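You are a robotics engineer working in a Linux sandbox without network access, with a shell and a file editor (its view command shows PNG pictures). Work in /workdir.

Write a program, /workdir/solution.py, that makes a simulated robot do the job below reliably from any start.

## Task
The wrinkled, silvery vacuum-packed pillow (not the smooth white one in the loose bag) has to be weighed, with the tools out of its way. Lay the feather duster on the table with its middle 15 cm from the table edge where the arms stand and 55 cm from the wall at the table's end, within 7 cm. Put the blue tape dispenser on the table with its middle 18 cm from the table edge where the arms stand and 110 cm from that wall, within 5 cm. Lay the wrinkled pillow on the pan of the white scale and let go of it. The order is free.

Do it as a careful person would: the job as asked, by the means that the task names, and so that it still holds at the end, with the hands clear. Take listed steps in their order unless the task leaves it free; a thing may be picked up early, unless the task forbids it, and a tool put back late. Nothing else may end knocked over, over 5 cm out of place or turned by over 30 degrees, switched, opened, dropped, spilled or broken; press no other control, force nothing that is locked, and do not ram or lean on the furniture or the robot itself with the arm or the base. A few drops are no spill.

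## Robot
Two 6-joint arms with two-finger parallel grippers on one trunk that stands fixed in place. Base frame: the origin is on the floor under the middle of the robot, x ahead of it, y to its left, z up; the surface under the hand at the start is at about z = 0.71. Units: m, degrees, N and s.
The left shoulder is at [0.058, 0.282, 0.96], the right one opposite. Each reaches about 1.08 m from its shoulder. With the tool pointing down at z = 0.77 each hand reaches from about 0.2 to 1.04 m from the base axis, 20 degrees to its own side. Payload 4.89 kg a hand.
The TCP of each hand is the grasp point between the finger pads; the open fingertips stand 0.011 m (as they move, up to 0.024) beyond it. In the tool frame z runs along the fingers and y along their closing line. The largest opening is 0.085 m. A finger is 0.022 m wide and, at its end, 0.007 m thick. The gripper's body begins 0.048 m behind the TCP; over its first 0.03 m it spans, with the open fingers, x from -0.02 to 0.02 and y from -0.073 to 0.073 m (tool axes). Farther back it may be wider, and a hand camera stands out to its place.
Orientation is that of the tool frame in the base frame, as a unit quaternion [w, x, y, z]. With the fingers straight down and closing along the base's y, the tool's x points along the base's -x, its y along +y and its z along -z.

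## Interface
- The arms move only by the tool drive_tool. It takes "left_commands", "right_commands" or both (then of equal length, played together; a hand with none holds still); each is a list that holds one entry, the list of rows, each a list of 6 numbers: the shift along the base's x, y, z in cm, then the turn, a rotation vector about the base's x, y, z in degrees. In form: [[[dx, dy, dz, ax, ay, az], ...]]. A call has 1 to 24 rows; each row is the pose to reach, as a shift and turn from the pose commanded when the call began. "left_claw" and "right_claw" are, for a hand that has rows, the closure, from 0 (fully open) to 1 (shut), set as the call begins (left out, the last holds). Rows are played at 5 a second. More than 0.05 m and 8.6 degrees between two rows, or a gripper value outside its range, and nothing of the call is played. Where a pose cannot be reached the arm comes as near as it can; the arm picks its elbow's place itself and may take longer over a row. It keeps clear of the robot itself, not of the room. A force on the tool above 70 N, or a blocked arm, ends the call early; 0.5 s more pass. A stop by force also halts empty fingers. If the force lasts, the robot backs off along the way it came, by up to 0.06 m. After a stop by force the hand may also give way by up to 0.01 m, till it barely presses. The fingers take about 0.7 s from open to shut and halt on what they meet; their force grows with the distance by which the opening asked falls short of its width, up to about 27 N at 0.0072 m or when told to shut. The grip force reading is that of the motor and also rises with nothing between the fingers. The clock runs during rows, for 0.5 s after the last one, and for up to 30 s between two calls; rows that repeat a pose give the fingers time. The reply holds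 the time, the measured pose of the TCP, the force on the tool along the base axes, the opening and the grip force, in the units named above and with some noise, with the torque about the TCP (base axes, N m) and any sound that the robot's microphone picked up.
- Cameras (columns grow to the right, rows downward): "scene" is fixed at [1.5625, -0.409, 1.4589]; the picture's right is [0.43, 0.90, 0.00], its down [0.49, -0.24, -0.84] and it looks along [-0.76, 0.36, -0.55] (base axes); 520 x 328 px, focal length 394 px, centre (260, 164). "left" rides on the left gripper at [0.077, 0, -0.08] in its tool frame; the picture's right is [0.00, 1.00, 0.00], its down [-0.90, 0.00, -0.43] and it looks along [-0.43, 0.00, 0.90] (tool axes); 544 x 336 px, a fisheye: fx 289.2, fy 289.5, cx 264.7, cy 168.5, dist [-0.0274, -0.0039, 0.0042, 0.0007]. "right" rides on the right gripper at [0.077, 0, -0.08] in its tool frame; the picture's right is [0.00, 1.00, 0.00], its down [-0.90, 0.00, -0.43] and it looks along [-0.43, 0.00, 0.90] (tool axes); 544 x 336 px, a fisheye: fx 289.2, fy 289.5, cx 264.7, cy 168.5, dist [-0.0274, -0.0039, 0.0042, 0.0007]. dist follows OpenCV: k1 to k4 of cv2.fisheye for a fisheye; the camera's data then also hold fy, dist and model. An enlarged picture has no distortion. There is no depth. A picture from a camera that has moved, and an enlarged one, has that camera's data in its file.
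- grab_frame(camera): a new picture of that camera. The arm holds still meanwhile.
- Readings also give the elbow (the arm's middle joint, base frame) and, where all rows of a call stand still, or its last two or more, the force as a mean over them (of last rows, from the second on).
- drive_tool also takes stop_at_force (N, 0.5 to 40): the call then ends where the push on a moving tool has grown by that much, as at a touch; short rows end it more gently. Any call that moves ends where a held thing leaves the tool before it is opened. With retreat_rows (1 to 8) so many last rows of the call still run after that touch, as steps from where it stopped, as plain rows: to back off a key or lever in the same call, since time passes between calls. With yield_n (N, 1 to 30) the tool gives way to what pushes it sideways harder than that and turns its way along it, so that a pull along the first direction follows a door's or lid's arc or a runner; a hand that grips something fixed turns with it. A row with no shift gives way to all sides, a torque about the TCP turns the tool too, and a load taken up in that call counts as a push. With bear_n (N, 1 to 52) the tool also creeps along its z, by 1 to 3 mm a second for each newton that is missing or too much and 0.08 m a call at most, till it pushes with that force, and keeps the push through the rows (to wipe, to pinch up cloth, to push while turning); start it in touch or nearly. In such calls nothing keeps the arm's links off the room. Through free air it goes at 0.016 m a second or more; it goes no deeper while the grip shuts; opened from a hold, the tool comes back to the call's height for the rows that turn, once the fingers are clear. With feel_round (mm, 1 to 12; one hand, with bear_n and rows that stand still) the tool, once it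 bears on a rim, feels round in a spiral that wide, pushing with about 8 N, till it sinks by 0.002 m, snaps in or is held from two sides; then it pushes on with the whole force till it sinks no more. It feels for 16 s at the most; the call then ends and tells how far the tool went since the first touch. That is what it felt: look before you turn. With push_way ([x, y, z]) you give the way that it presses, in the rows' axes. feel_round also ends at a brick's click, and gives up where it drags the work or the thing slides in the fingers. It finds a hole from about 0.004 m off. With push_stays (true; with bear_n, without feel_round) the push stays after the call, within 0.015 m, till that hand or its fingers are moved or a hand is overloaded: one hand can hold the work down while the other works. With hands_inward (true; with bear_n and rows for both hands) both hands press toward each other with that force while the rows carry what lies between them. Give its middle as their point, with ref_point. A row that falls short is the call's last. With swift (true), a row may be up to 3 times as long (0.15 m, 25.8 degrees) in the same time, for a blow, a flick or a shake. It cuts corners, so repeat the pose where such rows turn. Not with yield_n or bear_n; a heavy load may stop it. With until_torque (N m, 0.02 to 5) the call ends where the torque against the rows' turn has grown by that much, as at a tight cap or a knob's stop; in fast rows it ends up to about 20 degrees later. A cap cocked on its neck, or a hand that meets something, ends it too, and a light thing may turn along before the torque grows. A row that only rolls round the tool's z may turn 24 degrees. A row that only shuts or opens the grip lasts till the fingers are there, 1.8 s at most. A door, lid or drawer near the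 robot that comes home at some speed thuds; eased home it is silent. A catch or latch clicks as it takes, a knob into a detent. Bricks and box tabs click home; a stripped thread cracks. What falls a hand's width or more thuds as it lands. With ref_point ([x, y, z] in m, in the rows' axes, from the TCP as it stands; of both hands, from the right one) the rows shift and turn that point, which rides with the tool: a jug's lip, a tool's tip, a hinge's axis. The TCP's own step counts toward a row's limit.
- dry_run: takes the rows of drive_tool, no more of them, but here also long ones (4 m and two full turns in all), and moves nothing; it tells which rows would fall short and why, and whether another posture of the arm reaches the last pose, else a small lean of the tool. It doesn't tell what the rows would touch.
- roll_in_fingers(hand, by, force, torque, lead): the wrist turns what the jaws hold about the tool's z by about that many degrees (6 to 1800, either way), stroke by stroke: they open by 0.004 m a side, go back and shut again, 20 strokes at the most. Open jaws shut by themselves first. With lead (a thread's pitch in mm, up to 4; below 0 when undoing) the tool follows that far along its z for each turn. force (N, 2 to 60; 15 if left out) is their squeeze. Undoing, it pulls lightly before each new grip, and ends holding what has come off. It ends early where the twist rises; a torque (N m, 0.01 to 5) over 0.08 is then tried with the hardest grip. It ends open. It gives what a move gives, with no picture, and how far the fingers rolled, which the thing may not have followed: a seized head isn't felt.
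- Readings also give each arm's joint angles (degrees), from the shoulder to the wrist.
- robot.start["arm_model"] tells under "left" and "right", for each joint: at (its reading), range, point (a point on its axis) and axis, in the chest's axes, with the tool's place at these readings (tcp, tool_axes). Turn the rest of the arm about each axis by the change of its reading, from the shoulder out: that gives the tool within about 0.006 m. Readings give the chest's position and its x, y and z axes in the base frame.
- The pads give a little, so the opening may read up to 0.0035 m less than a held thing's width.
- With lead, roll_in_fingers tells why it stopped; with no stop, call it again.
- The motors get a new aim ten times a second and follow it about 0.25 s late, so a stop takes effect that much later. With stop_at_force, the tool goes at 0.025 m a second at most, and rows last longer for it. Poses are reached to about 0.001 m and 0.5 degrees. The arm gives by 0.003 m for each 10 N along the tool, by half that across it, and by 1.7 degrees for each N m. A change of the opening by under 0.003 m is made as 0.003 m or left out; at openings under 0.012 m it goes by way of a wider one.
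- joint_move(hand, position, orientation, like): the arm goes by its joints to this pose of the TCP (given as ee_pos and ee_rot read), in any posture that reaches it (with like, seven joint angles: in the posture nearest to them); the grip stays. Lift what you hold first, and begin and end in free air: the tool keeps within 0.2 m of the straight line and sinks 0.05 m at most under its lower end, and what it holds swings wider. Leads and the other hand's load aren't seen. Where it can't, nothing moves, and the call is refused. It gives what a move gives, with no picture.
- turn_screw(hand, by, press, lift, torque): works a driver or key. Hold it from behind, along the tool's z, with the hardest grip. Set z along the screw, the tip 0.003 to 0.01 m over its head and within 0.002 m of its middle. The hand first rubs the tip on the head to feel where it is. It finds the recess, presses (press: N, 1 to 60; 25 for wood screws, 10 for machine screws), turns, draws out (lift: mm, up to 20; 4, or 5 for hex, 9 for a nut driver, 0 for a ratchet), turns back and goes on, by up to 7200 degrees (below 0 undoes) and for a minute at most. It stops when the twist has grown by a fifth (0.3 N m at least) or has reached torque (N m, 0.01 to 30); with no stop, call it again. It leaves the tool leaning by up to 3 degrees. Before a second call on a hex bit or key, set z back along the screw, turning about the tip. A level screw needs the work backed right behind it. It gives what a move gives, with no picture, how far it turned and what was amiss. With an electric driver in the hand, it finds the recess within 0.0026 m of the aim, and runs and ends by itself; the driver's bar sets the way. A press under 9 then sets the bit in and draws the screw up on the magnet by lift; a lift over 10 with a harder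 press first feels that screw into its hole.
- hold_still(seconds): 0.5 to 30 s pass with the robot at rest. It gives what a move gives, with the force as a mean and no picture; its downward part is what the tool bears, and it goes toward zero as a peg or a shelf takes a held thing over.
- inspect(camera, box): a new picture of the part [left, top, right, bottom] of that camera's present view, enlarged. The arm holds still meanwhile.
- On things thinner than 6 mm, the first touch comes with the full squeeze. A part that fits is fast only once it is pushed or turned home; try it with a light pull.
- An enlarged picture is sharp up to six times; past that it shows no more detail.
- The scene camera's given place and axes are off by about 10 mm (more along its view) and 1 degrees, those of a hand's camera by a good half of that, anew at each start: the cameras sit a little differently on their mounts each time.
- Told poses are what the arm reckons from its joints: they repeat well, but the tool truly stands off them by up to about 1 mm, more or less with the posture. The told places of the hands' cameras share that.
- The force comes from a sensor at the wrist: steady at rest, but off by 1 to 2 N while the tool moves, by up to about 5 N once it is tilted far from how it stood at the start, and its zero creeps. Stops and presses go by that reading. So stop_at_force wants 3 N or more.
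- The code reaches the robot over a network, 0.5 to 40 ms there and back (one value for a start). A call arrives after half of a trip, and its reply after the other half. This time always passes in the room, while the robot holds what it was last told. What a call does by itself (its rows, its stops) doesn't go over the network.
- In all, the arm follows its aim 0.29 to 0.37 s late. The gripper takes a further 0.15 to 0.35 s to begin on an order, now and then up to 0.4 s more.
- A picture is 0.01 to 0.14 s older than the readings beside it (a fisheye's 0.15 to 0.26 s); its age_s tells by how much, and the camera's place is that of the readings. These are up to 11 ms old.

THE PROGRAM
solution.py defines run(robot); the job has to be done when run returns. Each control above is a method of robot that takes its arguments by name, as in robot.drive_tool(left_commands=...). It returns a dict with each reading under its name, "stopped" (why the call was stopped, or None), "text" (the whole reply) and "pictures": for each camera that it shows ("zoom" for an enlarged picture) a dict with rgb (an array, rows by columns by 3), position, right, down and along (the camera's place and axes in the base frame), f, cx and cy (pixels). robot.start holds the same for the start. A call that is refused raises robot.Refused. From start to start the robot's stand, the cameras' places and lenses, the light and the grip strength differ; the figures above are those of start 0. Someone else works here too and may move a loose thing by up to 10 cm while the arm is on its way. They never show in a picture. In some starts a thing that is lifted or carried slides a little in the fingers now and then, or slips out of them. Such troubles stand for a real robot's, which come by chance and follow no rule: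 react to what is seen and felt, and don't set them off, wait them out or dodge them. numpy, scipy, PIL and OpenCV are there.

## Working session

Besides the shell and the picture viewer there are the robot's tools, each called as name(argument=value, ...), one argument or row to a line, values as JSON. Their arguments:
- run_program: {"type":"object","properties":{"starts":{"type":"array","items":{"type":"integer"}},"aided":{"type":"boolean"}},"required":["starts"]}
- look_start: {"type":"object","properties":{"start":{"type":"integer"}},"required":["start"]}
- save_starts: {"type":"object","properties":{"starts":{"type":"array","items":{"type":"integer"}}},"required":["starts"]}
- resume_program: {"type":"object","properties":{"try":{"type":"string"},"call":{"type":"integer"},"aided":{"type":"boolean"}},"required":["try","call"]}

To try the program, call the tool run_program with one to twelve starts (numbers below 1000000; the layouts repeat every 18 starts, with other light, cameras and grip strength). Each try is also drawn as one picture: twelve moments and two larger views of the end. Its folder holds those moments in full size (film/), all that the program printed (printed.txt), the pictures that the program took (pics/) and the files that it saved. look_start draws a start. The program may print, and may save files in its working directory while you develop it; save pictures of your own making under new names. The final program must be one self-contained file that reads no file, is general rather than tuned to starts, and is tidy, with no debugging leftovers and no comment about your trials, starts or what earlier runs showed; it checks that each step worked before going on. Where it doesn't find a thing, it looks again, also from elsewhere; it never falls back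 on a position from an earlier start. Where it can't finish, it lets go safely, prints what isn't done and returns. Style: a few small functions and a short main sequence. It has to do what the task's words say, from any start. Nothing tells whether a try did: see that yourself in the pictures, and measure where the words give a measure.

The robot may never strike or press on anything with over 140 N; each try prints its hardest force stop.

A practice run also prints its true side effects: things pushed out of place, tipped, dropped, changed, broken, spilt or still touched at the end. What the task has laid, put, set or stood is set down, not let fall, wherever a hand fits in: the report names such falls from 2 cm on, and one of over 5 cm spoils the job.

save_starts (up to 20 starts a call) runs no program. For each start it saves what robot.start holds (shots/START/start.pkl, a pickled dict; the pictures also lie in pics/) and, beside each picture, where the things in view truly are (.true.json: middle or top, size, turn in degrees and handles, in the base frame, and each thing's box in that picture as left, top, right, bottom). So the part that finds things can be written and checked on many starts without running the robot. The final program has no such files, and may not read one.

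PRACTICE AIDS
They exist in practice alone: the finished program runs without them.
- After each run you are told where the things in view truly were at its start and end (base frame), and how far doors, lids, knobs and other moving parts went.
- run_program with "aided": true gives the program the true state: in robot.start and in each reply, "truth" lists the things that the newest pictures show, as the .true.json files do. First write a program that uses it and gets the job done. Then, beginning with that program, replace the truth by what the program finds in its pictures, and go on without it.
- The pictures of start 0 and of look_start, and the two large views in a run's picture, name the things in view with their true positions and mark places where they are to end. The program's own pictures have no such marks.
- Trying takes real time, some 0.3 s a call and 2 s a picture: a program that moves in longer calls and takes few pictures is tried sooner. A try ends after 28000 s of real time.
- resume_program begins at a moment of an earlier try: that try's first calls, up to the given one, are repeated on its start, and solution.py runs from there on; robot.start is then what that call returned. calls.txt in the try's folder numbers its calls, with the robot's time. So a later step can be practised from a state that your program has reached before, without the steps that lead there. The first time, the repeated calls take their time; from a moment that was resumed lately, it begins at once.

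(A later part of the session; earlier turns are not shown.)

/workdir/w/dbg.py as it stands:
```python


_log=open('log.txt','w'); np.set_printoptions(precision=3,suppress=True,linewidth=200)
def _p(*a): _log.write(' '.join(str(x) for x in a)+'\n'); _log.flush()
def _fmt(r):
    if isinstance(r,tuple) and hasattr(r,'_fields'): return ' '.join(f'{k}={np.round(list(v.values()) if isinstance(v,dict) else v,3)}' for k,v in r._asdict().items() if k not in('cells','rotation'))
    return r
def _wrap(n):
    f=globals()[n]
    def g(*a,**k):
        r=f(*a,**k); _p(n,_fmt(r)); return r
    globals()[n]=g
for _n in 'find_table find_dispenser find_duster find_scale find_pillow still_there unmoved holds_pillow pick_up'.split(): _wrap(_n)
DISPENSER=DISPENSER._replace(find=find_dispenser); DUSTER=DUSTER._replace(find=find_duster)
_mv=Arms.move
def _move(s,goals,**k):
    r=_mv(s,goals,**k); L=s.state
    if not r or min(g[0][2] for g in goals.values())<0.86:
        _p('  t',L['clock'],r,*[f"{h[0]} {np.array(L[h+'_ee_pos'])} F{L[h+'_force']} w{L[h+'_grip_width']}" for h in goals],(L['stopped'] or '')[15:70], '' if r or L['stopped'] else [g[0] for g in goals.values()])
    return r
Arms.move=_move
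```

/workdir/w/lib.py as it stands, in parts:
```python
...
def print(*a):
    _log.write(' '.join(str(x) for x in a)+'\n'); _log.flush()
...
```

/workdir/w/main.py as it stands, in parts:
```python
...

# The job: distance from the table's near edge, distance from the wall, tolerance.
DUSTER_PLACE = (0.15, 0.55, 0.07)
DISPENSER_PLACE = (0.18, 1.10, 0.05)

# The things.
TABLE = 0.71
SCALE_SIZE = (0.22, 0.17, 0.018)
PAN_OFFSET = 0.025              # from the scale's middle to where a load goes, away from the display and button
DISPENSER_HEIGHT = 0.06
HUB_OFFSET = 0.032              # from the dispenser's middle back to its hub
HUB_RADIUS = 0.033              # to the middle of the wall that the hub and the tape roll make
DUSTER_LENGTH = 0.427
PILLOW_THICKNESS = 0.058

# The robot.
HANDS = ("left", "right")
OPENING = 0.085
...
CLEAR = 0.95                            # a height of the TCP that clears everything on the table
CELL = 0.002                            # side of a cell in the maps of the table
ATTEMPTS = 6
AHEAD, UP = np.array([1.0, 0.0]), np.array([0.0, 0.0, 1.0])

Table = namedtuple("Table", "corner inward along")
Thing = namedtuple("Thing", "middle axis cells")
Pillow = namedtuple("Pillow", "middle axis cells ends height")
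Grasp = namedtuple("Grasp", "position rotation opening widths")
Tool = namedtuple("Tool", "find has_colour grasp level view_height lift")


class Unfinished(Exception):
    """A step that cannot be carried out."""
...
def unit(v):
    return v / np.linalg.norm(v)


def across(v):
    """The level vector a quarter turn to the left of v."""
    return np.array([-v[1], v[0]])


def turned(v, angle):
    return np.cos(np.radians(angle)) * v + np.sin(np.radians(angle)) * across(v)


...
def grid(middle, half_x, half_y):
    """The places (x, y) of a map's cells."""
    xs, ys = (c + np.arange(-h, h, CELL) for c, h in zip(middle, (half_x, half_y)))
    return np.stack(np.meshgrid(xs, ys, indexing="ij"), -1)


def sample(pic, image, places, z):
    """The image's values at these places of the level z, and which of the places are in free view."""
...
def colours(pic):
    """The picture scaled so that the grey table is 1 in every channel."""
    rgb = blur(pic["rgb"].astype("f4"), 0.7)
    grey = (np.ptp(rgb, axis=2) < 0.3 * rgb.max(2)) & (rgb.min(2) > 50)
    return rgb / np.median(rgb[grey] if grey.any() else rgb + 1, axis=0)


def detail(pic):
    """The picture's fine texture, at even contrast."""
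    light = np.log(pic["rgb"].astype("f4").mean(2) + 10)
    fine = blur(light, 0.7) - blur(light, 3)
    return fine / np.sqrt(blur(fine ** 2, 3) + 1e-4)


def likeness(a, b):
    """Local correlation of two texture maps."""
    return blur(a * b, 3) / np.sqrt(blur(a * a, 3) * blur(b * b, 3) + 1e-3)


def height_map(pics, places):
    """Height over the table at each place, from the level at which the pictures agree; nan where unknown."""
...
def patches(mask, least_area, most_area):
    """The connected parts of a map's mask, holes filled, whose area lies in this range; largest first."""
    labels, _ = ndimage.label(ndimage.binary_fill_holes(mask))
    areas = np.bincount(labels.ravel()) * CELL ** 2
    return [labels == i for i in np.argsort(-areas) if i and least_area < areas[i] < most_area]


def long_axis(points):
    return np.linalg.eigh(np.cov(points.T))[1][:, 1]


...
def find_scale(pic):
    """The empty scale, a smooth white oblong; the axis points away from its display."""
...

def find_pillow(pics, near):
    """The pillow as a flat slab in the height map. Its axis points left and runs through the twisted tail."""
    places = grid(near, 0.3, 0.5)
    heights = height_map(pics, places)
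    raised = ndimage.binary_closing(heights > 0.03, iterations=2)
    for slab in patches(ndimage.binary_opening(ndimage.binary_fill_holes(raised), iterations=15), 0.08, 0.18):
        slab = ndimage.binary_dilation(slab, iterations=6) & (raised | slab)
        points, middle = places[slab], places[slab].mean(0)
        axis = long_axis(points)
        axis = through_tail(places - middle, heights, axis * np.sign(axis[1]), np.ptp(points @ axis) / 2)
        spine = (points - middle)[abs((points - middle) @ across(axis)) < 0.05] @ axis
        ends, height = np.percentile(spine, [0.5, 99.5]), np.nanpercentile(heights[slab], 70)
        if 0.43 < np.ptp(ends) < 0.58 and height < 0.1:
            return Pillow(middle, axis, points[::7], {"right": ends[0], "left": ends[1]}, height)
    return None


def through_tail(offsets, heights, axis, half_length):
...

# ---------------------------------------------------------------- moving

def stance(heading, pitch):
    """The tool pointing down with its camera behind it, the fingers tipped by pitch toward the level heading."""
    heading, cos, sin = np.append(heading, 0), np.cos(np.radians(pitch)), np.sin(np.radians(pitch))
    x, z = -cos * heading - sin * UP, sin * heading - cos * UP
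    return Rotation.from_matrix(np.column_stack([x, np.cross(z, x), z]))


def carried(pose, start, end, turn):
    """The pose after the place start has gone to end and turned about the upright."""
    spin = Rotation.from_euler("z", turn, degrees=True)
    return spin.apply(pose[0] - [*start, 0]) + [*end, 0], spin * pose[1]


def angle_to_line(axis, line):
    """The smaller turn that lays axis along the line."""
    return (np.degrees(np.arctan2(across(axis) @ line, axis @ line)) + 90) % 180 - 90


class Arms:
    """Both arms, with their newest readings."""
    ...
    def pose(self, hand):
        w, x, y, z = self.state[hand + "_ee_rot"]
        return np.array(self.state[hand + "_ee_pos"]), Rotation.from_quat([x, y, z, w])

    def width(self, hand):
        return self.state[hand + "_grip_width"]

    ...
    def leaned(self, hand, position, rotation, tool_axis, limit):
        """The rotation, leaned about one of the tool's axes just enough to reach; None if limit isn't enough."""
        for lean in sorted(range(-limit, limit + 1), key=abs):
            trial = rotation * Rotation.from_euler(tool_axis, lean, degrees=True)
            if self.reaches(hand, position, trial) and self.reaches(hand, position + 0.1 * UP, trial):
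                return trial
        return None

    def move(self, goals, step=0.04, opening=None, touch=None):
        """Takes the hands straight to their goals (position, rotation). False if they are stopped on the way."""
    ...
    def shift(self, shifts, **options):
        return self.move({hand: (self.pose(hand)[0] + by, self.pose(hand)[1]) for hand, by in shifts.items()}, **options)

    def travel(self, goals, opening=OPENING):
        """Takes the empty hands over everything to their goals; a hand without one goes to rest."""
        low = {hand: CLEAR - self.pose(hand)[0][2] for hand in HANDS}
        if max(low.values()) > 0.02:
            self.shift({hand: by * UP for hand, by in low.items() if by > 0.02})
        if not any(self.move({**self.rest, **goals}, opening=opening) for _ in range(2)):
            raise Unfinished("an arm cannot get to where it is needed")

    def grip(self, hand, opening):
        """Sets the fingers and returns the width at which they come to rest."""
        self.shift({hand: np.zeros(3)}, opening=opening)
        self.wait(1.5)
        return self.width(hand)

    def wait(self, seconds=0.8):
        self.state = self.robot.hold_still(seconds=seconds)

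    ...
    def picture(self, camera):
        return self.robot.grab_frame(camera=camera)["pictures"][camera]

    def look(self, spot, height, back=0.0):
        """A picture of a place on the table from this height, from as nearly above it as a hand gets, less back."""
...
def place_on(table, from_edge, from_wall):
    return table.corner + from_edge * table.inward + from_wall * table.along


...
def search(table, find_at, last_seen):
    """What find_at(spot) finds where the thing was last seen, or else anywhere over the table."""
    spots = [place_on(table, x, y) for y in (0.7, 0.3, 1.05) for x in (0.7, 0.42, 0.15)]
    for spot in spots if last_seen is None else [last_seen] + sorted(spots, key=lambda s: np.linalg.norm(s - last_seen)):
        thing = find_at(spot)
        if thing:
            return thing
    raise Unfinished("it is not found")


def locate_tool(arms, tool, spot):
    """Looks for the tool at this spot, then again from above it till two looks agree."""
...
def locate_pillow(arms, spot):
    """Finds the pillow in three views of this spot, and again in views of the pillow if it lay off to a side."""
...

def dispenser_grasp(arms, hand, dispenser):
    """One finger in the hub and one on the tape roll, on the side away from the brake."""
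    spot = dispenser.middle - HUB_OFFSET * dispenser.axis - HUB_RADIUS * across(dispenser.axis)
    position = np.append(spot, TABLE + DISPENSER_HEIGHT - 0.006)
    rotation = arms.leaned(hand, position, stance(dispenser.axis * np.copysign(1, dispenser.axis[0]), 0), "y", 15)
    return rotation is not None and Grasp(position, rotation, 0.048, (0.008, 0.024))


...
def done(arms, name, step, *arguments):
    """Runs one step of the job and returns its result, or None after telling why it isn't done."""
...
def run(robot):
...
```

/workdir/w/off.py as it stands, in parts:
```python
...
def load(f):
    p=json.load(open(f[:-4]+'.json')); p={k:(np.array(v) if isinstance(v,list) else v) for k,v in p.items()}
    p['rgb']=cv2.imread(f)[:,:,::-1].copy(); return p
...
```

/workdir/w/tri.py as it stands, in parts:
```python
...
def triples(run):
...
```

```bash
cd /workdir; cat > w/cache.py <<'E'
import sys,os,pickle; sys.path.insert(0,'w')
from main import *; from tri import *
from multiprocessing import Pool
OFF={0:(0,0),5:(0,0),1:(0,.1),6:(0,.1)}
for k in (2,7,10,13): OFF[k]=(.05,0)
for k in (3,8,11,14,16): OFF[k]=(.05,.1)
for k in (4,9,12,15,17): OFF[k]=(0,.05)
def one(run):
  fn='w/hc_'+run[5:]+'.pkl'
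  if not os.path.exists(fn):
    off=np.array(OFF[int(run.split('start')[1])%18])
    pickle.dump([(f'{run[9:]}:{k}',off,near,height_map(P,grid(near,0.3,0.5)).astype('f4')) for k,(f,P,near) in enumerate(triples(run))],open(fn,'wb'))
if __name__=='__main__':
  with Pool(2) as p: p.map(one,sorted(sum((glob.glob('runs/'+a) for a in sys.argv[1:]),[])))
E
OMP_NUM_THREADS=1 python w/cache.py '012*' '013*'
python - <<'E'
s=open('w/main.py').read()
i=s.index('def find_pillow'); j=s.index('# ---------------------------------------------------------------- moving')
s=s[:i]+'''def find_pillow(pics, near):
    """The pillow as a flat slab in the height map. Its axis points left and runs midway between its long sides."""
    places = grid(near, 0.3, 0.5)
    heights = height_map(pics, places)
    raised = ndimage.binary_fill_holes(ndimage.binary_closing(heights > 0.035, iterations=2))
    for slab in patches(ndimage.binary_opening(raised, iterations=15), 0.07, 0.18):
        slab = ndimage.binary_dilation(slab, iterations=6) & raised
        points, height = places[slab][::7], np.nanpercentile(heights[slab], 70)
        axis = min((turned(AHEAD, angle) for angle in range(180)), key=lambda a: np.ptp(span(points @ across(a), 2)))
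        middle = points.mean(0) + across(axis) * span((points - points.mean(0)) @ across(axis), 2).mean()
        right, left = span((points - middle)[abs((points - middle) @ across(axis)) < 0.05] @ axis, 0.5)
        if 0.43 < left - right < 0.57 and height < 0.1:
            return Pillow(middle, axis, points, {"left": left, "right": right}, height)
    return None


'''+s[j:]
s=s.replace('''def long_axis(points):''','''def span(values, percent):
    """The least and the greatest value, with this many percent left out on either side."""
    return np.percentile(values, [percent, 100 - percent])


def long_axis(points):''')
open('w/main.py','w').write(s)
E
cat > w/t8.py <<'E'
import sys,glob,pickle; sys.path.insert(0,'w')
from main import *; import main
np.set_printoptions(precision=3,suppress=True,linewidth=200)
main.height_map=lambda H,pl:H
for fn in sorted(sum((glob.glob('w/hc_'+a) for a in sys.argv[1:]),[])):
  for name,off,near,H in pickle.load(open(fn,'rb')):
    pl=find_pillow(H,near)
    if pl: print(f"{name[5:]} near {np.round(near-off,2)} mid {pl.middle-off} ax {np.degrees(np.arctan2(-pl.axis[0],pl.axis[1])):.0f} R {pl.middle-off+pl.ends['right']*pl.axis} L {pl.middle-off+pl.ends['left']*pl.axis} h {pl.height:.3f} A {len(pl.cells)*7*4e-6:.3f}")
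E
python w/t8.py '*'
```

```text
2:0 near [ 0.93 -0.09] mid [ 0.929 -0.079] ax 13 R [ 0.982 -0.311] L [0.872 0.166] h 0.060 A 0.119
2:1 near [ 0.63 -0.16] mid [ 0.638 -0.152] ax 9 R [ 0.675 -0.391] L [0.595 0.117] h 0.075 A 0.126
100:0 near [ 0.93 -0.11] mid [ 0.92  -0.072] ax 11 R [ 0.966 -0.308] L [0.872 0.175] h 0.058 A 0.114
100:1 near [ 0.62 -0.15] mid [ 0.626 -0.149] ax 6 R [ 0.651 -0.39 ] L [0.598 0.114] h 0.074 A 0.125
101:0 near [ 0.93 -0.1 ] mid [ 0.921 -0.062] ax 12 R [ 0.973 -0.306] L [0.869 0.184] h 0.058 A 0.119
101:1 near [ 0.62 -0.15] mid [ 0.626 -0.134] ax 3 R [ 0.639 -0.379] L [0.612 0.13 ] h 0.076 A 0.128
102:0 near [ 0.94 -0.1 ] mid [ 0.926 -0.075] ax 12 R [ 0.975 -0.307] L [0.873 0.173] h 0.057 A 0.118
102:1 near [ 0.63 -0.15] mid [ 0.632 -0.137] ax 7 R [ 0.662 -0.385] L [0.599 0.13 ] h 0.075 A 0.130
102:2 near [ 0.66 -0.1 ] mid [ 0.635 -0.14 ] ax 6 R [ 0.661 -0.387] L [0.607 0.127] h 0.075 A 0.127
103:0 near [ 0.93 -0.1 ] mid [ 0.925 -0.073] ax 11 R [ 0.974 -0.322] L [0.875 0.186] h 0.059 A 0.127
104:0 near [ 0.93 -0.09] mid [ 0.927 -0.074] ax 13 R [ 0.982 -0.312] L [0.866 0.19 ] h 0.059 A 0.131
104:4 near [ 0.93 -0.02] mid [ 0.927 -0.072] ax 13 R [ 0.981 -0.304] L [0.868 0.185] h 0.062 A 0.129
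105:0 near [ 0.93 -0.09] mid [ 0.924 -0.06 ] ax 12 R [ 0.975 -0.299] L [0.872 0.187] h 0.060 A 0.117
105:1 near [ 0.63 -0.15] mid [ 0.635 -0.123] ax 7 R [ 0.666 -0.371] L [0.602 0.147] h 0.077 A 0.126
106:0 near [ 0.93 -0.1 ] mid [ 0.922 -0.068] ax 11 R [ 0.97  -0.313] L [0.872 0.191] h 0.060 A 0.125
106:1 near [ 0.61 -0.15] mid [ 0.612 -0.136] ax 9 R [ 0.651 -0.378] L [0.571 0.122] h 0.074 A 0.125
107:0 near [ 0.93 -0.09] mid [ 0.925 -0.073] ax 12 R [ 0.976 -0.313] L [0.872 0.179] h 0.060 A 0.123
```

```bash
cd /workdir; python - <<'E'
s=open('w/main.py').read()
def rep(a,b):
    global s
    assert s.count(a)==1,(s.count(a),a); s=s.replace(a,b)
rep('''Its axis points left and runs midway between its long sides."""''','''Its axis points left and runs through the middles of its ends."""''')
rep('''        axis = min((turned(AHEAD, angle) for angle in range(180)), key=lambda a: np.ptp(span(points @ across(a), 2)))
        middle = points.mean(0) + across(axis) * span((points - points.mean(0)) @ across(axis), 2).mean()
''','''        sides = min((turned(AHEAD, angle) for angle in range(180)), key=lambda a: np.ptp(span(points @ across(a), 2)))
        middle, axis = points.mean(0), turned(sides, -PILLOW_SKEW)
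''')
rep('''PILLOW_THICKNESS = 0.058
''','''PILLOW_THICKNESS = 0.058
PILLOW_SKEW = 7                 # between its long sides and the line from its twisted tail to its flat end
''')
rep('''# The job: distance from the table's near edge, distance from the wall, tolerance.
DUSTER_PLACE = (0.15, 0.55, 0.07)
DISPENSER_PLACE = (0.18, 1.10, 0.05)
''','''Place = namedtuple("Place", "from_edge from_wall tolerance heading")
Tool = namedtuple("Tool", "name place find has_colour grasp level view_height lift")
Table = namedtuple("Table", "corner inward along")
Thing = namedtuple("Thing", "middle axis cells")
Pillow = namedtuple("Pillow", "middle axis cells ends height")
Grasp = namedtuple("Grasp", "position rotation opening widths")

# The job. The headings, taken from the way into the table, keep the tools clear of the pillow.
DUSTER_PLACE = Place(0.15, 0.55, tolerance=0.07, heading=90)
DISPENSER_PLACE = Place(0.18, 1.10, tolerance=0.05, heading=0)
''')
rep('''
Table = namedtuple("Table", "corner inward along")
Thing = namedtuple("Thing", "middle axis cells")
Pillow = namedtuple("Pillow", "middle axis cells ends height")
Grasp = namedtuple("Grasp", "position rotation opening widths")
Tool = namedtuple("Tool", "find has_colour grasp level view_height lift")

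''','''
''')
rep('''        return self.move({hand: (self.pose(hand)[0] + by, self.pose(hand)[1]) for hand, by in shifts.items()}, **options)
''','''        goals = {hand: (self.pose(hand)[0] + by, self.pose(hand)[1]) for hand, by in shifts.items()}
        return self.move(goals, **options)
''')
rep('''    def grip(self, hand, opening):''','''    def hover(self, goals, height, opening=OPENING):
        """Brings the empty hands down from above to this height over their goals."""
        self.travel({hand: (np.append(spot[:2], CLEAR), rotation) for hand, (spot, rotation) in goals.items()})
        self.move({hand: (spot + height * UP, rotation) for hand, (spot, rotation) in goals.items()}, opening=opening)
        self.wait()

    def descend(self, goals):
        """Lowers the hands gently to their goals. False if one meets something too early."""
        self.move(goals, step=0.01, touch=5)
        return all(self.pose(hand)[0][2] < position[2] + 0.01 for hand, (position, _) in goals.items())

    def grip(self, hand, opening):''')
rep('''    def travel(self, goals, opening=OPENING):''','''    def travel(self, goals):''')
rep('''self.move({**self.rest, **goals}, opening=opening)''','''self.move({**self.rest, **goals}, opening=OPENING)''')
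rep('''    for spot in spots if last_seen is None else [last_seen] + sorted(spots, key=lambda s: np.linalg.norm(s - last_seen)):
''','''    if last_seen is not None:
        spots = sorted(spots + [last_seen], key=lambda spot: np.linalg.norm(spot - last_seen))
    for spot in spots:
''')
i=s.index('def dispenser_grasp')
s=s[:i]+'''def dispenser_grasp(arms, hand, dispenser, attempt):
    """One finger in the hub and one on the tape roll, away from the brake; each attempt at another part of the wall."""
    axis = turned(dispenser.axis, (0, 15, -15)[attempt % 3])
    spot = dispenser.middle - HUB_OFFSET * dispenser.axis - HUB_RADIUS * across(axis)
    position = np.append(spot, TABLE + DISPENSER_HEIGHT - 0.006)
    rotation = arms.leaned(hand, position, stance(axis * np.copysign(1, axis[0]), 0), "y", 15)
    if rotation is None:
        raise Unfinished("it lies out of reach")
    return Grasp(position, rotation, 0.048, (0.008, 0.024))


def duster_grasp(arms, hand, duster, attempt):
    """Across the feathers, as near the middle as the arm reaches; each attempt at another part of them."""
    for offset in np.roll([0.03, 0.06, 0.09, 0.12], -attempt):
        position = np.append(duster.middle - offset * duster.axis, TABLE + 0.03)
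        rotation = arms.leaned(hand, position, stance(duster.axis * np.copysign(1, duster.axis[0]), 0), "y", 25)
        if rotation is not None:
            return Grasp(position, rotation, OPENING, (0.018, 0.07))
    raise Unfinished("it lies out of reach")


DISPENSER = Tool("the tape dispenser", DISPENSER_PLACE, find_dispenser, is_teal, dispenser_grasp,
                 level=TABLE + 0.07, view_height=0.32, lift=0.025)
DUSTER = Tool("the feather duster", DUSTER_PLACE, find_duster, is_dark, duster_grasp,
              level=TABLE + 0.02, view_height=0.42, lift=0.1)


def still_there(pic, tool, thing):
    """Whether the picture shows the tool's colour where the tool was found."""
    view, seen = sample(pic, colours(pic), thing.cells[None], tool.level)
    return seen.sum() > 50 and tool.has_colour(view)[seen].mean() > 0.6


def carry_tool(arms, hand, tool, thing, grasp, goal, line):
    """Takes the tool to the goal, laid along the line, unless it has been moved or isn't held as it should be."""
    pose, (narrowest, widest) = {hand: (grasp.position, grasp.rotation)}, grasp.widths
    arms.hover(pose, 0.1, grasp.opening)
    if not (still_there(arms.picture(hand), tool, thing) and arms.descend(pose)):
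        return
    try:
        if narrowest < arms.grip(hand, 0) < widest and arms.shift({hand: tool.lift * UP}, step=0.02):
            arms.move({hand: carried(arms.pose(hand), thing.middle, goal, angle_to_line(thing.axis, line))}, step=0.03)
    finally:
        set_down(arms, hand, grasp.opening)


def set_down(arms, hand, opening):
    """Lowers what the hand holds, if anything, till it rests, and lets go."""
    arms.wait()
    if arms.width(hand) > 0.004:
        arms.shift({hand: (TABLE + 0.025 - arms.pose(hand)[0][2]) * UP}, step=0.01, touch=7)
    arms.grip(hand, opening)


def put_away(arms, table, tool, last_seen=None):
    """Brings the tool to its place, till a look confirms it. Returns where it first lay."""
    goal, line, sightings = place_on(table, *tool.place[:2]), turned(table.inward, tool.place.heading), []
    for attempt in range(ATTEMPTS + 1):
        thing = search(table, lambda spot: locate_tool(arms, tool, spot), last_seen)
        sightings.append(thing.middle)
        if np.linalg.norm(thing.middle - goal) < tool.place.tolerance - SIGHT_ERROR:
            return sightings[0]
        if attempt < ATTEMPTS:
            hand = "left" if thing.middle[1] + goal[1] > 0 else "right"
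            carry_tool(arms, hand, tool, thing, tool.grasp(arms, hand, thing, attempt), goal, line)
            last_seen = arms.pose(hand)[0][:2]
    raise Unfinished("it could not be brought to its place")


# ---------------------------------------------------------------- the pillow

def cradle_pose(arms, hand, pillow):
    """Open fingers on the table just beyond one end, their tips leaning in under the pillow's rounded edge."""
    side = 1 if hand == "left" else -1
    spot = pillow.middle + pillow.axis * (pillow.ends[hand] + side * 0.03)
    rotation = arms.leaned(hand, np.append(spot, TABLE + 0.025), stance(side * pillow.axis, -40), "x", 40)
    if rotation is None:
        raise Unfinished("it lies out of reach")
    tips = rotation.apply([[x, y, 0.011] for x in (-0.011, 0.011) for y in (-0.05, 0.05)])
    return np.append(spot, TABLE + 0.004 - tips[:, 2].min()), rotation


def unmoved(before, now, pillow):
    """Whether two pictures of the fixed camera show the same wrinkles on the pillow."""
    core = pillow.middle + 0.6 * (pillow.cells - pillow.middle)
    same, seen = sample(now, likeness(detail(before), detail(now)), core[None], TABLE + pillow.height)
    return not seen.any() or np.mean(same[seen] > 0.7) > 0.25


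def between_hands(arms):
    return (arms.pose("left")[0] + arms.pose("right")[0]) / 2


def press_ends(arms, by, **options):
    """Moves each hand toward the other, or away from it if by is negative."""
    inward = unit((arms.pose("right")[0] - arms.pose("left")[0]) * [1, 1, 0])
    arms.shift({"left": by * inward, "right": -by * inward}, **options)


def holds_pillow(arms, empty):
    """Whether the pillow pushes both hands apart."""
    inward, forces = unit(arms.pose("right")[0] - arms.pose("left")[0]), arms.forces()
    return min((empty["left"] - forces["left"]) @ inward, (forces["right"] - empty["right"]) @ inward) > 3


def carry_arch(arms, empty, goal, turn):
    """Lifts the arched pillow, takes it to the goal in stages while it is held, and lowers it again."""
    start = between_hands(arms)
    arms.shift({hand: 0.06 * UP for hand in HANDS}, step=0.01)
    lifted = {hand: arms.pose(hand) for hand in HANDS}
    for part in (1 / 3, 2 / 3, 1):
        stage = start[:2] + part * (goal - start[:2])
        if holds_pillow(arms, empty):
            arms.move({hand: carried(lifted[hand], start[:2], stage, part * turn) for hand in HANDS}, step=0.02)
    if holds_pillow(arms, empty):
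        arms.shift({hand: (start[2] + 0.012 - between_hands(arms)[2]) * UP for hand in HANDS}, step=0.008)


def carry_pillow(arms, pillow, goal, line):
    """Presses the pillow into an arch, carries it to the goal and lets it flatten, unless it has been moved."""
    before = arms.picture("scene")
    poses = {hand: cradle_pose(arms, hand, pillow) for hand in HANDS}
    arms.hover(poses, 0.08)
    empty = arms.forces()
    if not (unmoved(before, arms.picture("scene"), pillow) and arms.descend(poses)
            and unmoved(before, arms.picture("scene"), pillow)):
        return
    try:
        press_ends(arms, 0.06, step=0.01, touch=12)
        press_ends(arms, 0.02, step=0.004)
        if holds_pillow(arms, empty):
            carry_arch(arms, empty, goal, angle_to_line(pillow.axis, line))
    finally:
        press_ends(arms, -0.055, step=0.003)


def weigh_pillow(arms, table, scale_spot):
    """Lays the pillow on the pan, till a look shows it there, raised by the scale's height."""
    scale, last_seen = search(table, lambda spot: find_scale(arms.look(spot, 0.4)), scale_spot), None
    for attempt in range(ATTEMPTS + 1):
        pillow = search(table, lambda spot: locate_pillow(arms, spot), last_seen)
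        pan = scale.middle + PAN_OFFSET * scale.axis
        if np.linalg.norm(pillow.middle - pan) < 0.035 and pillow.height > PILLOW_THICKNESS + SCALE_SIZE[2] / 2:
            return
        if attempt < ATTEMPTS:
            carry_pillow(arms, pillow, pan, table.along)
            last_seen = between_hands(arms)[:2]
            scale = find_scale(arms.look(scale.middle, 0.4)) or scale
    raise Unfinished("it could not be laid on the pan")


# ---------------------------------------------------------------- the job

def do(arms, name, step, *arguments):
    """Runs one step of the job and returns its result, or None after telling why it isn't done."""
    try:
        return step(arms, *arguments)
    except (Unfinished, arms.robot.Refused) as reason:
        print(f"Not done: {name}: {reason}.")
        return None


def run(robot):
    arms = Arms(robot)
    table = do(arms, "the whole job", measure_table)
    if table:
        scale_spot = do(arms, DISPENSER.name, put_away, table, DISPENSER)
        do(arms, DUSTER.name, put_away, table, DUSTER)
        do(arms, "the pillow", weigh_pillow, table, scale_spot)
        for tool in (DISPENSER, DUSTER):    # both must still be in their places at the end
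            do(arms, tool.name, put_away, table, tool, place_on(table, *tool.place[:2]))
    do(arms, "clearing the hands", Arms.travel, {})
'''
rep('''ATTEMPTS = 6
''','''SIGHT_ERROR = 0.025                     # what a place seen by a hand camera may be off by
ATTEMPTS = 6
''')
open('w/main.py','w').write(s)
d=open('w/dbg.py').read()
d=d.replace(" pick_up'","'")
open('w/dbg.py','w').write(d)
E
python w/t8.py '*10[0-4]*'; awk 'length>120{print FILENAME": "FNR": "length}' w/main.py; cat w/main.py w/dbg.py > solution.py; python -m pyflakes w/main.py 2>&1 | head
```

```text
100:0 near [ 0.93 -0.11] mid [ 0.918 -0.072] ax 4 R [ 0.935 -0.311] L [0.901 0.178] h 0.058 A 0.114
100:1 near [ 0.62 -0.15] mid [ 0.623 -0.149] ax -1 R [ 0.619 -0.391] L [0.628 0.115] h 0.074 A 0.125
101:0 near [ 0.93 -0.1 ] mid [ 0.92  -0.062] ax 5 R [ 0.942 -0.311] L [0.898 0.188] h 0.058 A 0.119
101:1 near [ 0.62 -0.15] mid [ 0.622 -0.134] ax -4 R [ 0.605 -0.374] L [0.64  0.127] h 0.076 A 0.128
102:0 near [ 0.94 -0.1 ] mid [ 0.926 -0.075] ax 5 R [ 0.946 -0.307] L [0.904 0.179] h 0.057 A 0.118
102:1 near [ 0.63 -0.15] mid [ 0.629 -0.138] ax -0 R [ 0.629 -0.384] L [0.629 0.126] h 0.075 A 0.130
102:2 near [ 0.66 -0.1 ] mid [ 0.631 -0.14 ] ax -1 R [ 0.627 -0.389] L [0.636 0.126] h 0.075 A 0.127
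103:0 near [ 0.93 -0.1 ] mid [ 0.924 -0.073] ax 4 R [ 0.941 -0.326] L [0.905 0.191] h 0.059 A 0.127
104:0 near [ 0.93 -0.09] mid [ 0.929 -0.074] ax 6 R [ 0.955 -0.318] L [0.901 0.194] h 0.059 A 0.131
104:4 near [ 0.93 -0.02] mid [ 0.928 -0.072] ax 6 R [ 0.953 -0.308] L [0.9   0.192] h 0.062 A 0.129
python3.13: No module named pyflakes
```

run_program(
  starts=[108,109,110,111,112,113,114,115],
)

```text
start 108: the program ran to its end; ended at 182 s after 118 calls; force stops 0; side effects: none; picture: runs/014_start108/film.png
truly, at the start (base frame, m): feather duster middle [0.98, 0.386, 0.727], turned -170.0 degrees; packing table back strip top [0.365, -0.25, 0.71], turned 90.0 degrees; tape dispenser middle [0.586, -0.152, 0.758], turned 90.0 degrees; vacuum-packed pillow middle [0.92, -0.059, 0.74]; parcel scale pan top [0.618, -0.15, 0.728], turned -90.0 degrees; tape brake middle [0.622, -0.189, 0.758], turned to -0.0 degrees (shut 0.0, open 2.0); packing tape roll middle [0.618, -0.15, 0.758], turned to 0.0 degrees (shut 0.0, open 360.0); parcel scale tare button middle [0.514, -0.205, 0.729], slid to -0.0 (shut 0.0, open 0.002); parcel scale middle [0.6, -0.15, 0.719], turned -90.0 degrees; packing tape roll middle [0.555, 0.44, 0.734], turned 90.0 degrees; packing tape roll middle [0.55, 0.3, 0.734], turned 90.0 degrees
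truly, at the end (base frame, m): feather duster middle [0.391, 0.033, 0.727], turned -92.0 degrees; packing table back strip top [0.365, -0.25, 0.71], turned 90.0 degrees; tape dispenser middle [0.415, -0.523, 0.74], turned 98.0 degrees; vacuum-packed pillow middle [0.629, -0.141, 0.756]; parcel scale pan top [0.618, -0.15, 0.728], turned -90.0 degrees; packing tape roll middle [0.447, -0.517, 0.74], turned to 6.3 degrees (shut 0.0, open 360.0); packing tape roll middle [0.55, 0.3, 0.734], turned 90.0 degrees; tape brake middle [0.457, -0.555, 0.74], turned to -0.0 degrees (shut 0.0, open 2.0); packing tape roll middle [0.555, 0.44, 0.734], turned 90.0 degrees; shipping label middle [0.55, 0.14, 0.71], turned -98.0 degrees; parcel scale tare button middle [0.514, -0.205, 0.729], slid to -0.0 (shut 0.0, open 0.002)
truly, parts that move: tape brake turns from 0 (shut) to 2 (open) degrees: -0 at the start, -0 to -0 on the way, -0 at the end; packing tape roll turns from 0 (shut) to 360 (open) degrees: 0 at the start, 0 to 0 on the way, 0 at the end; parcel scale tare button slides from 0 (shut) to 2 (open) mm: -0 at the start, -0 to -0 on the way, -0 at the end; packing tape roll turns from 0 (shut) to 360 (open) degrees: -3.4 at the start, -3.4 to -3.4 on the way, -3.4 at the end; packing tape roll turns from 0 (shut) to 360 (open) degrees: -3.4 at the start, -3.4 to -3.4 on the way, -3.4 at the end; packing tape roll turns from 0 (shut) to 360 (open) degrees: 6.2 at the start, 6.2 to 6.2 on the way, 6.2 at the end; packing tape roll turns from 0 (shut) to 360 (open) degrees: 6.2 at the start, 6.2 to 6.2 on the way, 6.2 at the end; packing tape roll turns from 0 (shut) to 360 (open) degrees: 6.3 at the start, 6.3 to 6.3 on the way, 6.3 at the end

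start 109: the program ran to its end; ended at 183 s after 118 calls; force stops 0; side effects: none; picture: runs/014_start109/film.png
truly, at the start (base frame, m): feather duster middle [0.98, 0.486, 0.727], turned -170.0 degrees; packing table back strip top [0.365, -0.15, 0.71], turned 90.0 degrees; tape dispenser middle [0.586, -0.052, 0.758], turned 90.0 degrees; vacuum-packed pillow middle [0.92, 0.041, 0.74]; parcel scale pan top [0.618, -0.05, 0.728], turned -90.0 degrees; packing tape roll middle [0.55, 0.4, 0.734], turned 90.0 degrees; tape brake middle [0.622, -0.089, 0.758], turned to -0.0 degrees (shut 0.0, open 2.0); packing tape roll middle [0.618, -0.05, 0.758], turned to 0.0 degrees (shut 0.0, open 360.0); parcel scale tare button middle [0.514, -0.105, 0.729], slid to -0.0 (shut 0.0, open 0.002); shipping label middle [0.55, 0.24, 0.71], turned -98.0 degrees; packing tape roll middle [0.555, 0.54, 0.734], turned 90.0 degrees; parcel scale middle [0.6, -0.05, 0.719], turned -90.0 degrees; bag bundle middle [0.819, 0.648, 0.78]
truly, at the end (base frame, m): feather duster middle [0.378, 0.159, 0.727], turned -89.0 degrees; packing table back strip top [0.365, -0.15, 0.71], turned 90.0 degrees; tape dispenser middle [0.409, -0.401, 0.74], turned 91.0 degrees; vacuum-packed pillow middle [0.63, -0.05, 0.756]; parcel scale pan top [0.618, -0.05, 0.728], turned -90.0 degrees; tape brake middle [0.447, -0.438, 0.74], turned to -0.0 degrees (shut 0.0, open 2.0); packing tape roll middle [0.442, -0.399, 0.74], turned to -1.4 degrees (shut 0.0, open 360.0); packing tape roll middle [0.55, 0.4, 0.734], turned 90.0 degrees; shipping label middle [0.55, 0.24, 0.71], turned -98.0 degrees
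truly, parts that move: tape brake turns from 0 (shut) to 2 (open) degrees: -0 at the start, -0 to -0 on the way, -0 at the end; packing tape roll turns from 0 (shut) to 360 (open) degrees: 0 at the start, 0 to 0 on the way, 0 at the end; parcel scale tare button slides from 0 (shut) to 2 (open) mm: -0 at the start, -0 to -0 on the way, -0 at the end; packing tape roll turns from 0 (shut) to 360 (open) degrees: 0 at the start, -1.4 to 0 on the way, -1.4 at the end; packing tape roll turns from 0 (shut) to 360 (open) degrees: -1 at the start, -1 to -1 on the way, -1 at the end; packing tape roll turns from 0 (shut) to 360 (open) degrees: -1 at the start, -1 to -1 on the way, -1 at the end; packing tape roll turns from 0 (shut) to 360 (open) degrees: -1.2 at the start, -1.2 to -1.2 on the way, -1.2 at the end; packing tape roll turns from 0 (shut) to 360 (open) degrees: -1.2 at the start, -1.2 to -1.2 on the way, -1.2 at the end

start 110: the program ran to its end; ended at 237 s after 152 calls; force stops 0; side effects: none; picture: runs/014_start110/film.png
truly, at the start (base frame, m): feather duster middle [1.03, 0.386, 0.727], turned -170.0 degrees; packing table back strip top [0.415, -0.25, 0.71], turned 90.0 degrees; tape dispenser middle [0.636, -0.152, 0.758], turned 90.0 degrees; vacuum-packed pillow middle [0.97, -0.059, 0.74]; parcel scale pan top [0.668, -0.15, 0.728], turned -90.0 degrees; tape brake middle [0.672, -0.189, 0.758], turned to -0.0 degrees (shut 0.0, open 2.0); parcel scale tare button middle [0.564, -0.205, 0.729], slid to -0.0 (shut 0.0, open 0.002); packing tape roll middle [0.668, -0.15, 0.758], turned to 0.0 degrees (shut 0.0, open 360.0); packing tape roll middle [0.6, 0.3, 0.734], turned 90.0 degrees; parcel scale middle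 [0.65, -0.15, 0.719], turned -90.0 degrees; packing tape roll middle [0.605, 0.44, 0.734], turned 90.0 degrees; shipping label middle [0.6, 0.14, 0.71], turned -98.0 degrees; bag bundle middle [0.869, 0.548, 0.78]
truly, at the end (base frame, m): feather duster middle [0.429, 0.056, 0.727], turned -87.0 degrees; packing table back strip top [0.415, -0.25, 0.71], turned 90.0 degrees; tape dispenser middle [0.475, -0.509, 0.74], turned 101.0 degrees; vacuum-packed pillow middle [0.686, -0.165, 0.757]; parcel scale pan top [0.668, -0.15, 0.728], turned -90.0 degrees; packing tape roll middle [0.507, -0.501, 0.74], turned to -2.9 degrees (shut 0.0, open 360.0); tape brake middle [0.518, -0.539, 0.74], turned to -0.0 degrees (shut 0.0, open 2.0); packing tape roll middle [0.6, 0.3, 0.734], turned 90.0 degrees; packing tape roll middle [0.605, 0.44, 0.734], turned 90.0 degrees; parcel scale tare button middle [0.564, -0.205, 0.729], slid to -0.0 (shut 0.0, open 0.002); shipping label middle [0.6, 0.14, 0.71], turned -98.0 degrees
truly, parts that move: tape brake turns from 0 (shut) to 2 (open) degrees: -0 at the start, -0 to -0 on the way, -0 at the end; parcel scale tare button slides from 0 (shut) to 2 (open) mm: -0 at the start, -0 to -0 on the way, -0 at the end; packing tape roll turns from 0 (shut) to 360 (open) degrees: 0 at the start, 0 to 0 on the way, 0 at the end; packing tape roll turns from 0 (shut) to 360 (open) degrees: -2.7 at the start, -2.7 to -2.7 on the way, -2.7 at the end; packing tape roll turns from 0 (shut) to 360 (open) degrees: -2.7 at the start, -2.7 to -2.7 on the way, -2.7 at the end; packing tape roll turns from 0 (shut) to 360 (open) degrees: -2.9 at the start, -2.9 to -2.9 on the way, -2.9 at the end; packing tape roll turns from 0 (shut)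 to 360 (open) degrees: -2.9 at the start, -2.9 to -2.9 on the way, -2.9 at the end; packing tape roll turns from 0 (shut) to 360 (open) degrees: -2.9 at the start, -2.9 to -2.9 on the way, -2.9 at the end

start 111: the program ran to its end; ended at 181 s after 118 calls; force stops 0; side effects: none; picture: runs/014_start111/film.png
truly, at the start (base frame, m): feather duster middle [1.03, 0.486, 0.727], turned -170.0 degrees; packing table back strip top [0.415, -0.15, 0.71], turned 90.0 degrees; tape dispenser middle [0.636, -0.052, 0.758], turned 90.0 degrees; vacuum-packed pillow middle [0.97, 0.041, 0.74]; parcel scale pan top [0.668, -0.05, 0.728], turned -90.0 degrees; packing tape roll middle [0.6, 0.4, 0.734], turned 90.0 degrees; tape brake middle [0.672, -0.089, 0.758], turned to -0.0 degrees (shut 0.0, open 2.0); shipping label middle [0.6, 0.24, 0.71], turned -98.0 degrees; packing tape roll middle [0.668, -0.05, 0.758], turned to 0.0 degrees (shut 0.0, open 360.0); parcel scale tare button middle [0.564, -0.105, 0.729], slid to -0.0 (shut 0.0, open 0.002); parcel scale middle [0.65, -0.05, 0.719], turned -90.0 degrees; packing tape roll middle [0.605, 0.54, 0.734], turned 90.0 degrees
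truly, at the end (base frame, m): feather duster middle [0.435, 0.14, 0.727], turned -91.0 degrees; packing table back strip top [0.415, -0.15, 0.71], turned 90.0 degrees; tape dispenser middle [0.468, -0.419, 0.74], turned 99.0 degrees; vacuum-packed pillow middle [0.671, -0.036, 0.756]; parcel scale pan top [0.668, -0.05, 0.728], turned -90.0 degrees; packing tape roll middle [0.5, -0.412, 0.74], turned to 6.0 degrees (shut 0.0, open 360.0); tape brake middle [0.511, -0.45, 0.74], turned to -0.0 degrees (shut 0.0, open 2.0); packing tape roll middle [0.6, 0.4, 0.734], turned 90.0 degrees; shipping label middle [0.6, 0.24, 0.71], turned -98.0 degrees
truly, parts that move: tape brake turns from 0 (shut) to 2 (open) degrees: -0 at the start, -0 to -0 on the way, -0 at the end; packing tape roll turns from 0 (shut) to 360 (open) degrees: 0 at the start, 0 to 0 on the way, 0 at the end; parcel scale tare button slides from 0 (shut) to 2 (open) mm: -0 at the start, -0 to -0 on the way, -0 at the end; packing tape roll turns from 0 (shut) to 360 (open) degrees: -3.8 at the start, -3.8 to -3.8 on the way, -3.8 at the end; packing tape roll turns from 0 (shut) to 360 (open) degrees: 4.7 at the start, 4.7 to 4.7 on the way, 4.7 at the end; packing tape roll turns from 0 (shut) to 360 (open) degrees: 6 at the start, 6 to 6 on the way, 6 at the end; packing tape roll turns from 0 (shut) to 360 (open) degrees: 6 at the start, 6 to 6 on the way, 6 at the end; packing tape roll turns from 0 (shut) to 360 (open) degrees: 6 at the start, 6 to 6 on the way, 6 at the end

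start 112: the program ran to its end; ended at 185 s after 118 calls; force stops 0; side effects: none; picture: runs/014_start112/film.png
truly, at the start (base frame, m): feather duster middle [0.98, 0.436, 0.727], turned -170.0 degrees; packing table back strip top [0.365, -0.2, 0.71], turned 90.0 degrees; tape dispenser middle [0.586, -0.102, 0.758], turned 90.0 degrees; vacuum-packed pillow middle [0.92, -0.009, 0.74]; parcel scale pan top [0.618, -0.1, 0.728], turned -90.0 degrees; packing tape roll middle [0.55, 0.35, 0.734], turned 90.0 degrees; shipping label middle [0.55, 0.19, 0.71], turned -98.0 degrees; tape brake middle [0.622, -0.139, 0.758], turned to -0.0 degrees (shut 0.0, open 2.0); packing tape roll middle [0.555, 0.49, 0.734], turned 90.0 degrees; packing tape roll middle [0.618, -0.1, 0.758], turned to 0.0 degrees (shut 0.0, open 360.0); parcel scale tare button middle [0.514, -0.155, 0.729], slid to -0.0 (shut 0.0, open 0.002); parcel scale middle [0.6, -0.1, 0.719], turned -90.0 degrees; bag bundle middle [0.819, 0.598, 0.78]
truly, at the end (base frame, m): feather duster middle [0.376, 0.113, 0.727], turned -87.0 degrees; packing table back strip top [0.365, -0.2, 0.71], turned 90.0 degrees; tape dispenser middle [0.412, -0.446, 0.74], turned 88.0 degrees; vacuum-packed pillow middle [0.625, -0.097, 0.756]; parcel scale pan top [0.618, -0.1, 0.728], turned -90.0 degrees; packing tape roll middle [0.444, -0.445, 0.74], turned to -0.4 degrees (shut 0.0, open 360.0); tape brake middle [0.447, -0.485, 0.74], turned to -0.0 degrees (shut 0.0, open 2.0); packing tape roll middle [0.55, 0.35, 0.734], turned 90.0 degrees; shipping label middle [0.55, 0.19, 0.71], turned -98.0 degrees; packing tape roll middle [0.555, 0.49, 0.734], turned 90.0 degrees
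truly, parts that move: tape brake turns from 0 (shut) to 2 (open) degrees: -0 at the start, -0 to -0 on the way, -0 at the end; packing tape roll turns from 0 (shut) to 360 (open) degrees: 0 at the start, 0 to 0 on the way, 0 at the end; parcel scale tare button slides from 0 (shut) to 2 (open) mm: -0 at the start, -0 to -0 on the way, -0 at the end; packing tape roll turns from 0 (shut) to 360 (open) degrees: -0 at the start, -0 to -0 on the way, -0 at the end; packing tape roll turns from 0 (shut) to 360 (open) degrees: -0 at the start, -0 to -0 on the way, -0 at the end; packing tape roll turns from 0 (shut) to 360 (open) degrees: -0 at the start, -0 to -0 on the way, -0 at the end; packing tape roll turns from 0 (shut) to 360 (open) degrees: -0.3 at the start, -0.3 to -0.3 on the way, -0.3 at the end; packing tape roll turns from 0 (shut) to 360 (open) degrees: -0.4 at the start, -0.4 to -0.4 on the way, -0.4 at the end

start 113: the program ran to its end; ended at 184 s after 118 calls; force stops 0; side effects: none; picture: runs/014_start113/film.png
truly, at the start (base frame, m): feather duster middle [0.98, 0.386, 0.727], turned -170.0 degrees; packing table back strip top [0.365, -0.25, 0.71], turned 90.0 degrees; tape dispenser middle [0.586, -0.152, 0.758], turned 90.0 degrees; vacuum-packed pillow middle [0.92, -0.059, 0.74]; parcel scale pan top [0.618, -0.15, 0.728], turned -90.0 degrees; packing tape roll middle [0.55, 0.3, 0.734], turned 90.0 degrees; tape brake middle [0.622, -0.189, 0.758], turned to -0.0 degrees (shut 0.0, open 2.0); shipping label middle [0.55, 0.14, 0.71], turned -98.0 degrees; packing tape roll middle [0.618, -0.15, 0.758], turned to 0.0 degrees (shut 0.0, open 360.0); packing tape roll middle [0.555, 0.44, 0.734], turned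 90.0 degrees; parcel scale tare button middle [0.514, -0.205, 0.729], slid to -0.0 (shut 0.0, open 0.002); parcel scale middle [0.6, -0.15, 0.719], turned -90.0 degrees
truly, at the end (base frame, m): feather duster middle [0.384, 0.035, 0.727], turned -93.0 degrees; packing table back strip top [0.365, -0.25, 0.71], turned 90.0 degrees; tape dispenser middle [0.404, -0.511, 0.74], turned 77.0 degrees; vacuum-packed pillow middle [0.623, -0.145, 0.756]; parcel scale pan top [0.618, -0.15, 0.728], turned -90.0 degrees; packing tape roll middle [0.436, -0.516, 0.74], turned to 3.0 degrees (shut 0.0, open 360.0); packing tape roll middle [0.55, 0.3, 0.734], turned 90.0 degrees; tape brake middle [0.431, -0.555, 0.74], turned to -0.0 degrees (shut 0.0, open 2.0); packing tape roll middle [0.555, 0.44, 0.734], turned 90.0 degrees; shipping label middle [0.55, 0.14, 0.71], turned -98.0 degrees; parcel scale tare button middle [0.514, -0.205, 0.729], slid to -0.0 (shut 0.0, open 0.002)
truly, parts that move: tape brake turns from 0 (shut) to 2 (open) degrees: -0 at the start, -0 to -0 on the way, -0 at the end; packing tape roll turns from 0 (shut) to 360 (open) degrees: 0 at the start, 0 to 0 on the way, 0 at the end; parcel scale tare button slides from 0 (shut) to 2 (open) mm: -0 at the start, -0 to -0 on the way, -0 at the end; packing tape roll turns from 0 (shut) to 360 (open) degrees: 3.3 at the start, 3.3 to 3.3 on the way, 3.3 at the end; packing tape roll turns from 0 (shut) to 360 (open) degrees: 3.3 at the start, 3.3 to 3.3 on the way, 3.3 at the end; packing tape roll turns from 0 (shut) to 360 (open) degrees: 3 at the start, 3 to 3 on the way, 3 at the end; packing tape roll turns from 0 (shut) to 360 (open) degrees: 3 at the start, 3 to 3 on the way, 3 at the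 end; packing tape roll turns from 0 (shut) to 360 (open) degrees: 3 at the start, 3 to 3 on the way, 3 at the end

start 114: the program ran to its end; ended at 197 s after 130 calls; force stops 0; side effects: none; picture: runs/014_start114/film.png
truly, at the start (base frame, m): feather duster middle [0.98, 0.486, 0.727], turned -170.0 degrees; packing table back strip top [0.365, -0.15, 0.71], turned 90.0 degrees; tape dispenser middle [0.586, -0.052, 0.758], turned 90.0 degrees; vacuum-packed pillow middle [0.92, 0.041, 0.74]; parcel scale pan top [0.618, -0.05, 0.728], turned -90.0 degrees; packing tape roll middle [0.55, 0.4, 0.734], turned 90.0 degrees; tape brake middle [0.622, -0.089, 0.758], turned to -0.0 degrees (shut 0.0, open 2.0); packing tape roll middle [0.618, -0.05, 0.758], turned to 0.0 degrees (shut 0.0, open 360.0); parcel scale tare button middle [0.514, -0.105, 0.729], slid to -0.0 (shut 0.0, open 0.002); parcel scale middle [0.6, -0.05, 0.719], turned -90.0 degrees; shipping label middle [0.55, 0.24, 0.71], turned -98.0 degrees; packing tape roll middle [0.555, 0.54, 0.734], turned 90.0 degrees; bag bundle middle [0.819, 0.648, 0.78]
truly, at the end (base frame, m): feather duster middle [0.386, 0.135, 0.727], turned -95.0 degrees; packing table back strip top [0.365, -0.15, 0.71], turned 90.0 degrees; tape dispenser middle [0.399, -0.405, 0.74], turned 64.0 degrees; vacuum-packed pillow middle [0.622, -0.052, 0.756]; parcel scale pan top [0.618, -0.05, 0.728], turned -90.0 degrees; packing tape roll middle [0.429, -0.417, 0.74], turned to 3.5 degrees (shut 0.0, open 360.0); tape brake middle [0.416, -0.454, 0.74], turned to -0.0 degrees (shut 0.0, open 2.0); packing tape roll middle [0.55, 0.4, 0.734], turned 90.0 degrees; shipping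 label middle [0.55, 0.24, 0.71], turned -98.0 degrees
truly, parts that move: tape brake turns from 0 (shut) to 2 (open) degrees: -0 at the start, -0 to -0 on the way, -0 at the end; packing tape roll turns from 0 (shut) to 360 (open) degrees: 0 at the start, 0 to 0 on the way, 0 at the end; parcel scale tare button slides from 0 (shut) to 2 (open) mm: -0 at the start, -0 to -0 on the way, -0 at the end; packing tape roll turns from 0 (shut) to 360 (open) degrees: 3.6 at the start, 3.6 to 3.6 on the way, 3.6 at the end; packing tape roll turns from 0 (shut) to 360 (open) degrees: 3.6 at the start, 3.6 to 3.6 on the way, 3.6 at the end; packing tape roll turns from 0 (shut) to 360 (open) degrees: 3.5 at the start, 3.5 to 3.5 on the way, 3.5 at the end; packing tape roll turns from 0 (shut) to 360 (open) degrees: 3.5 at the start, 3.5 to 3.5 on the way, 3.5 at the end; packing tape roll turns from 0 (shut) to 360 (open) degrees: 3.5 at the start, 3.5 to 3.5 on the way, 3.5 at the end

start 115: the program ran to its end; ended at 189 s after 118 calls; force stops 0; side effects: none; picture: runs/014_start115/film.png
truly, at the start (base frame, m): feather duster middle [1.03, 0.386, 0.727], turned -170.0 degrees; packing table back strip top [0.415, -0.25, 0.71], turned 90.0 degrees; tape dispenser middle [0.636, -0.152, 0.758], turned 90.0 degrees; vacuum-packed pillow middle [0.97, -0.059, 0.74]; parcel scale pan top [0.668, -0.15, 0.728], turned -90.0 degrees; tape brake middle [0.672, -0.189, 0.758], turned to -0.0 degrees (shut 0.0, open 2.0); parcel scale tare button middle [0.564, -0.205, 0.729], slid to -0.0 (shut 0.0, open 0.002); packing tape roll middle [0.668, -0.15, 0.758], turned to 0.0 degrees (shut 0.0, open 360.0); parcel scale middle [0.65,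 -0.15, 0.719], turned -90.0 degrees; packing tape roll middle [0.605, 0.44, 0.734], turned 90.0 degrees; packing tape roll middle [0.6, 0.3, 0.734], turned 90.0 degrees
truly, at the end (base frame, m): feather duster middle [0.427, 0.053, 0.727], turned -93.0 degrees; packing table back strip top [0.415, -0.25, 0.71], turned 90.0 degrees; tape dispenser middle [0.455, -0.507, 0.74], turned 84.0 degrees; vacuum-packed pillow middle [0.676, -0.146, 0.756]; parcel scale pan top [0.668, -0.15, 0.728], turned -90.0 degrees; packing tape roll middle [0.488, -0.509, 0.74], turned to 0.4 degrees (shut 0.0, open 360.0); tape brake middle [0.488, -0.548, 0.74], turned to -0.0 degrees (shut 0.0, open 2.0); packing tape roll middle [0.6, 0.3, 0.734], turned 90.0 degrees; packing tape roll middle [0.605, 0.44, 0.734], turned 90.0 degrees; parcel scale tare button middle [0.564, -0.205, 0.729], slid to -0.0 (shut 0.0, open 0.002); shipping label middle [0.6, 0.14, 0.71], turned -98.0 degrees
truly, parts that move: tape brake turns from 0 (shut) to 2 (open) degrees: -0 at the start, -0 to -0 on the way, -0 at the end; parcel scale tare button slides from 0 (shut) to 2 (open) mm: -0 at the start, -0 to -0 on the way, -0 at the end; packing tape roll turns from 0 (shut) to 360 (open) degrees: 0 at the start, 0 to 0 on the way, 0 at the end; packing tape roll turns from 0 (shut) to 360 (open) degrees: 0.4 at the start, 0.4 to 0.4 on the way, 0.4 at the end; packing tape roll turns from 0 (shut) to 360 (open) degrees: 0.4 at the start, 0.4 to 0.4 on the way, 0.4 at the end; packing tape roll turns from 0 (shut) to 360 (open) degrees: 0.4 at the start, 0.4 to 0.4 on the way, 0.4 at the end; packing tape roll turns from 0 (shut) to 360 (open) degrees: 0.3 at the start, 0.3 to 0.3 on the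 way, 0.3 at the end; packing tape roll turns from 0 (shut) to 360 (open) degrees: 0.3 at the start, 0.3 to 0.3 on the way, 0.3 at the end
```

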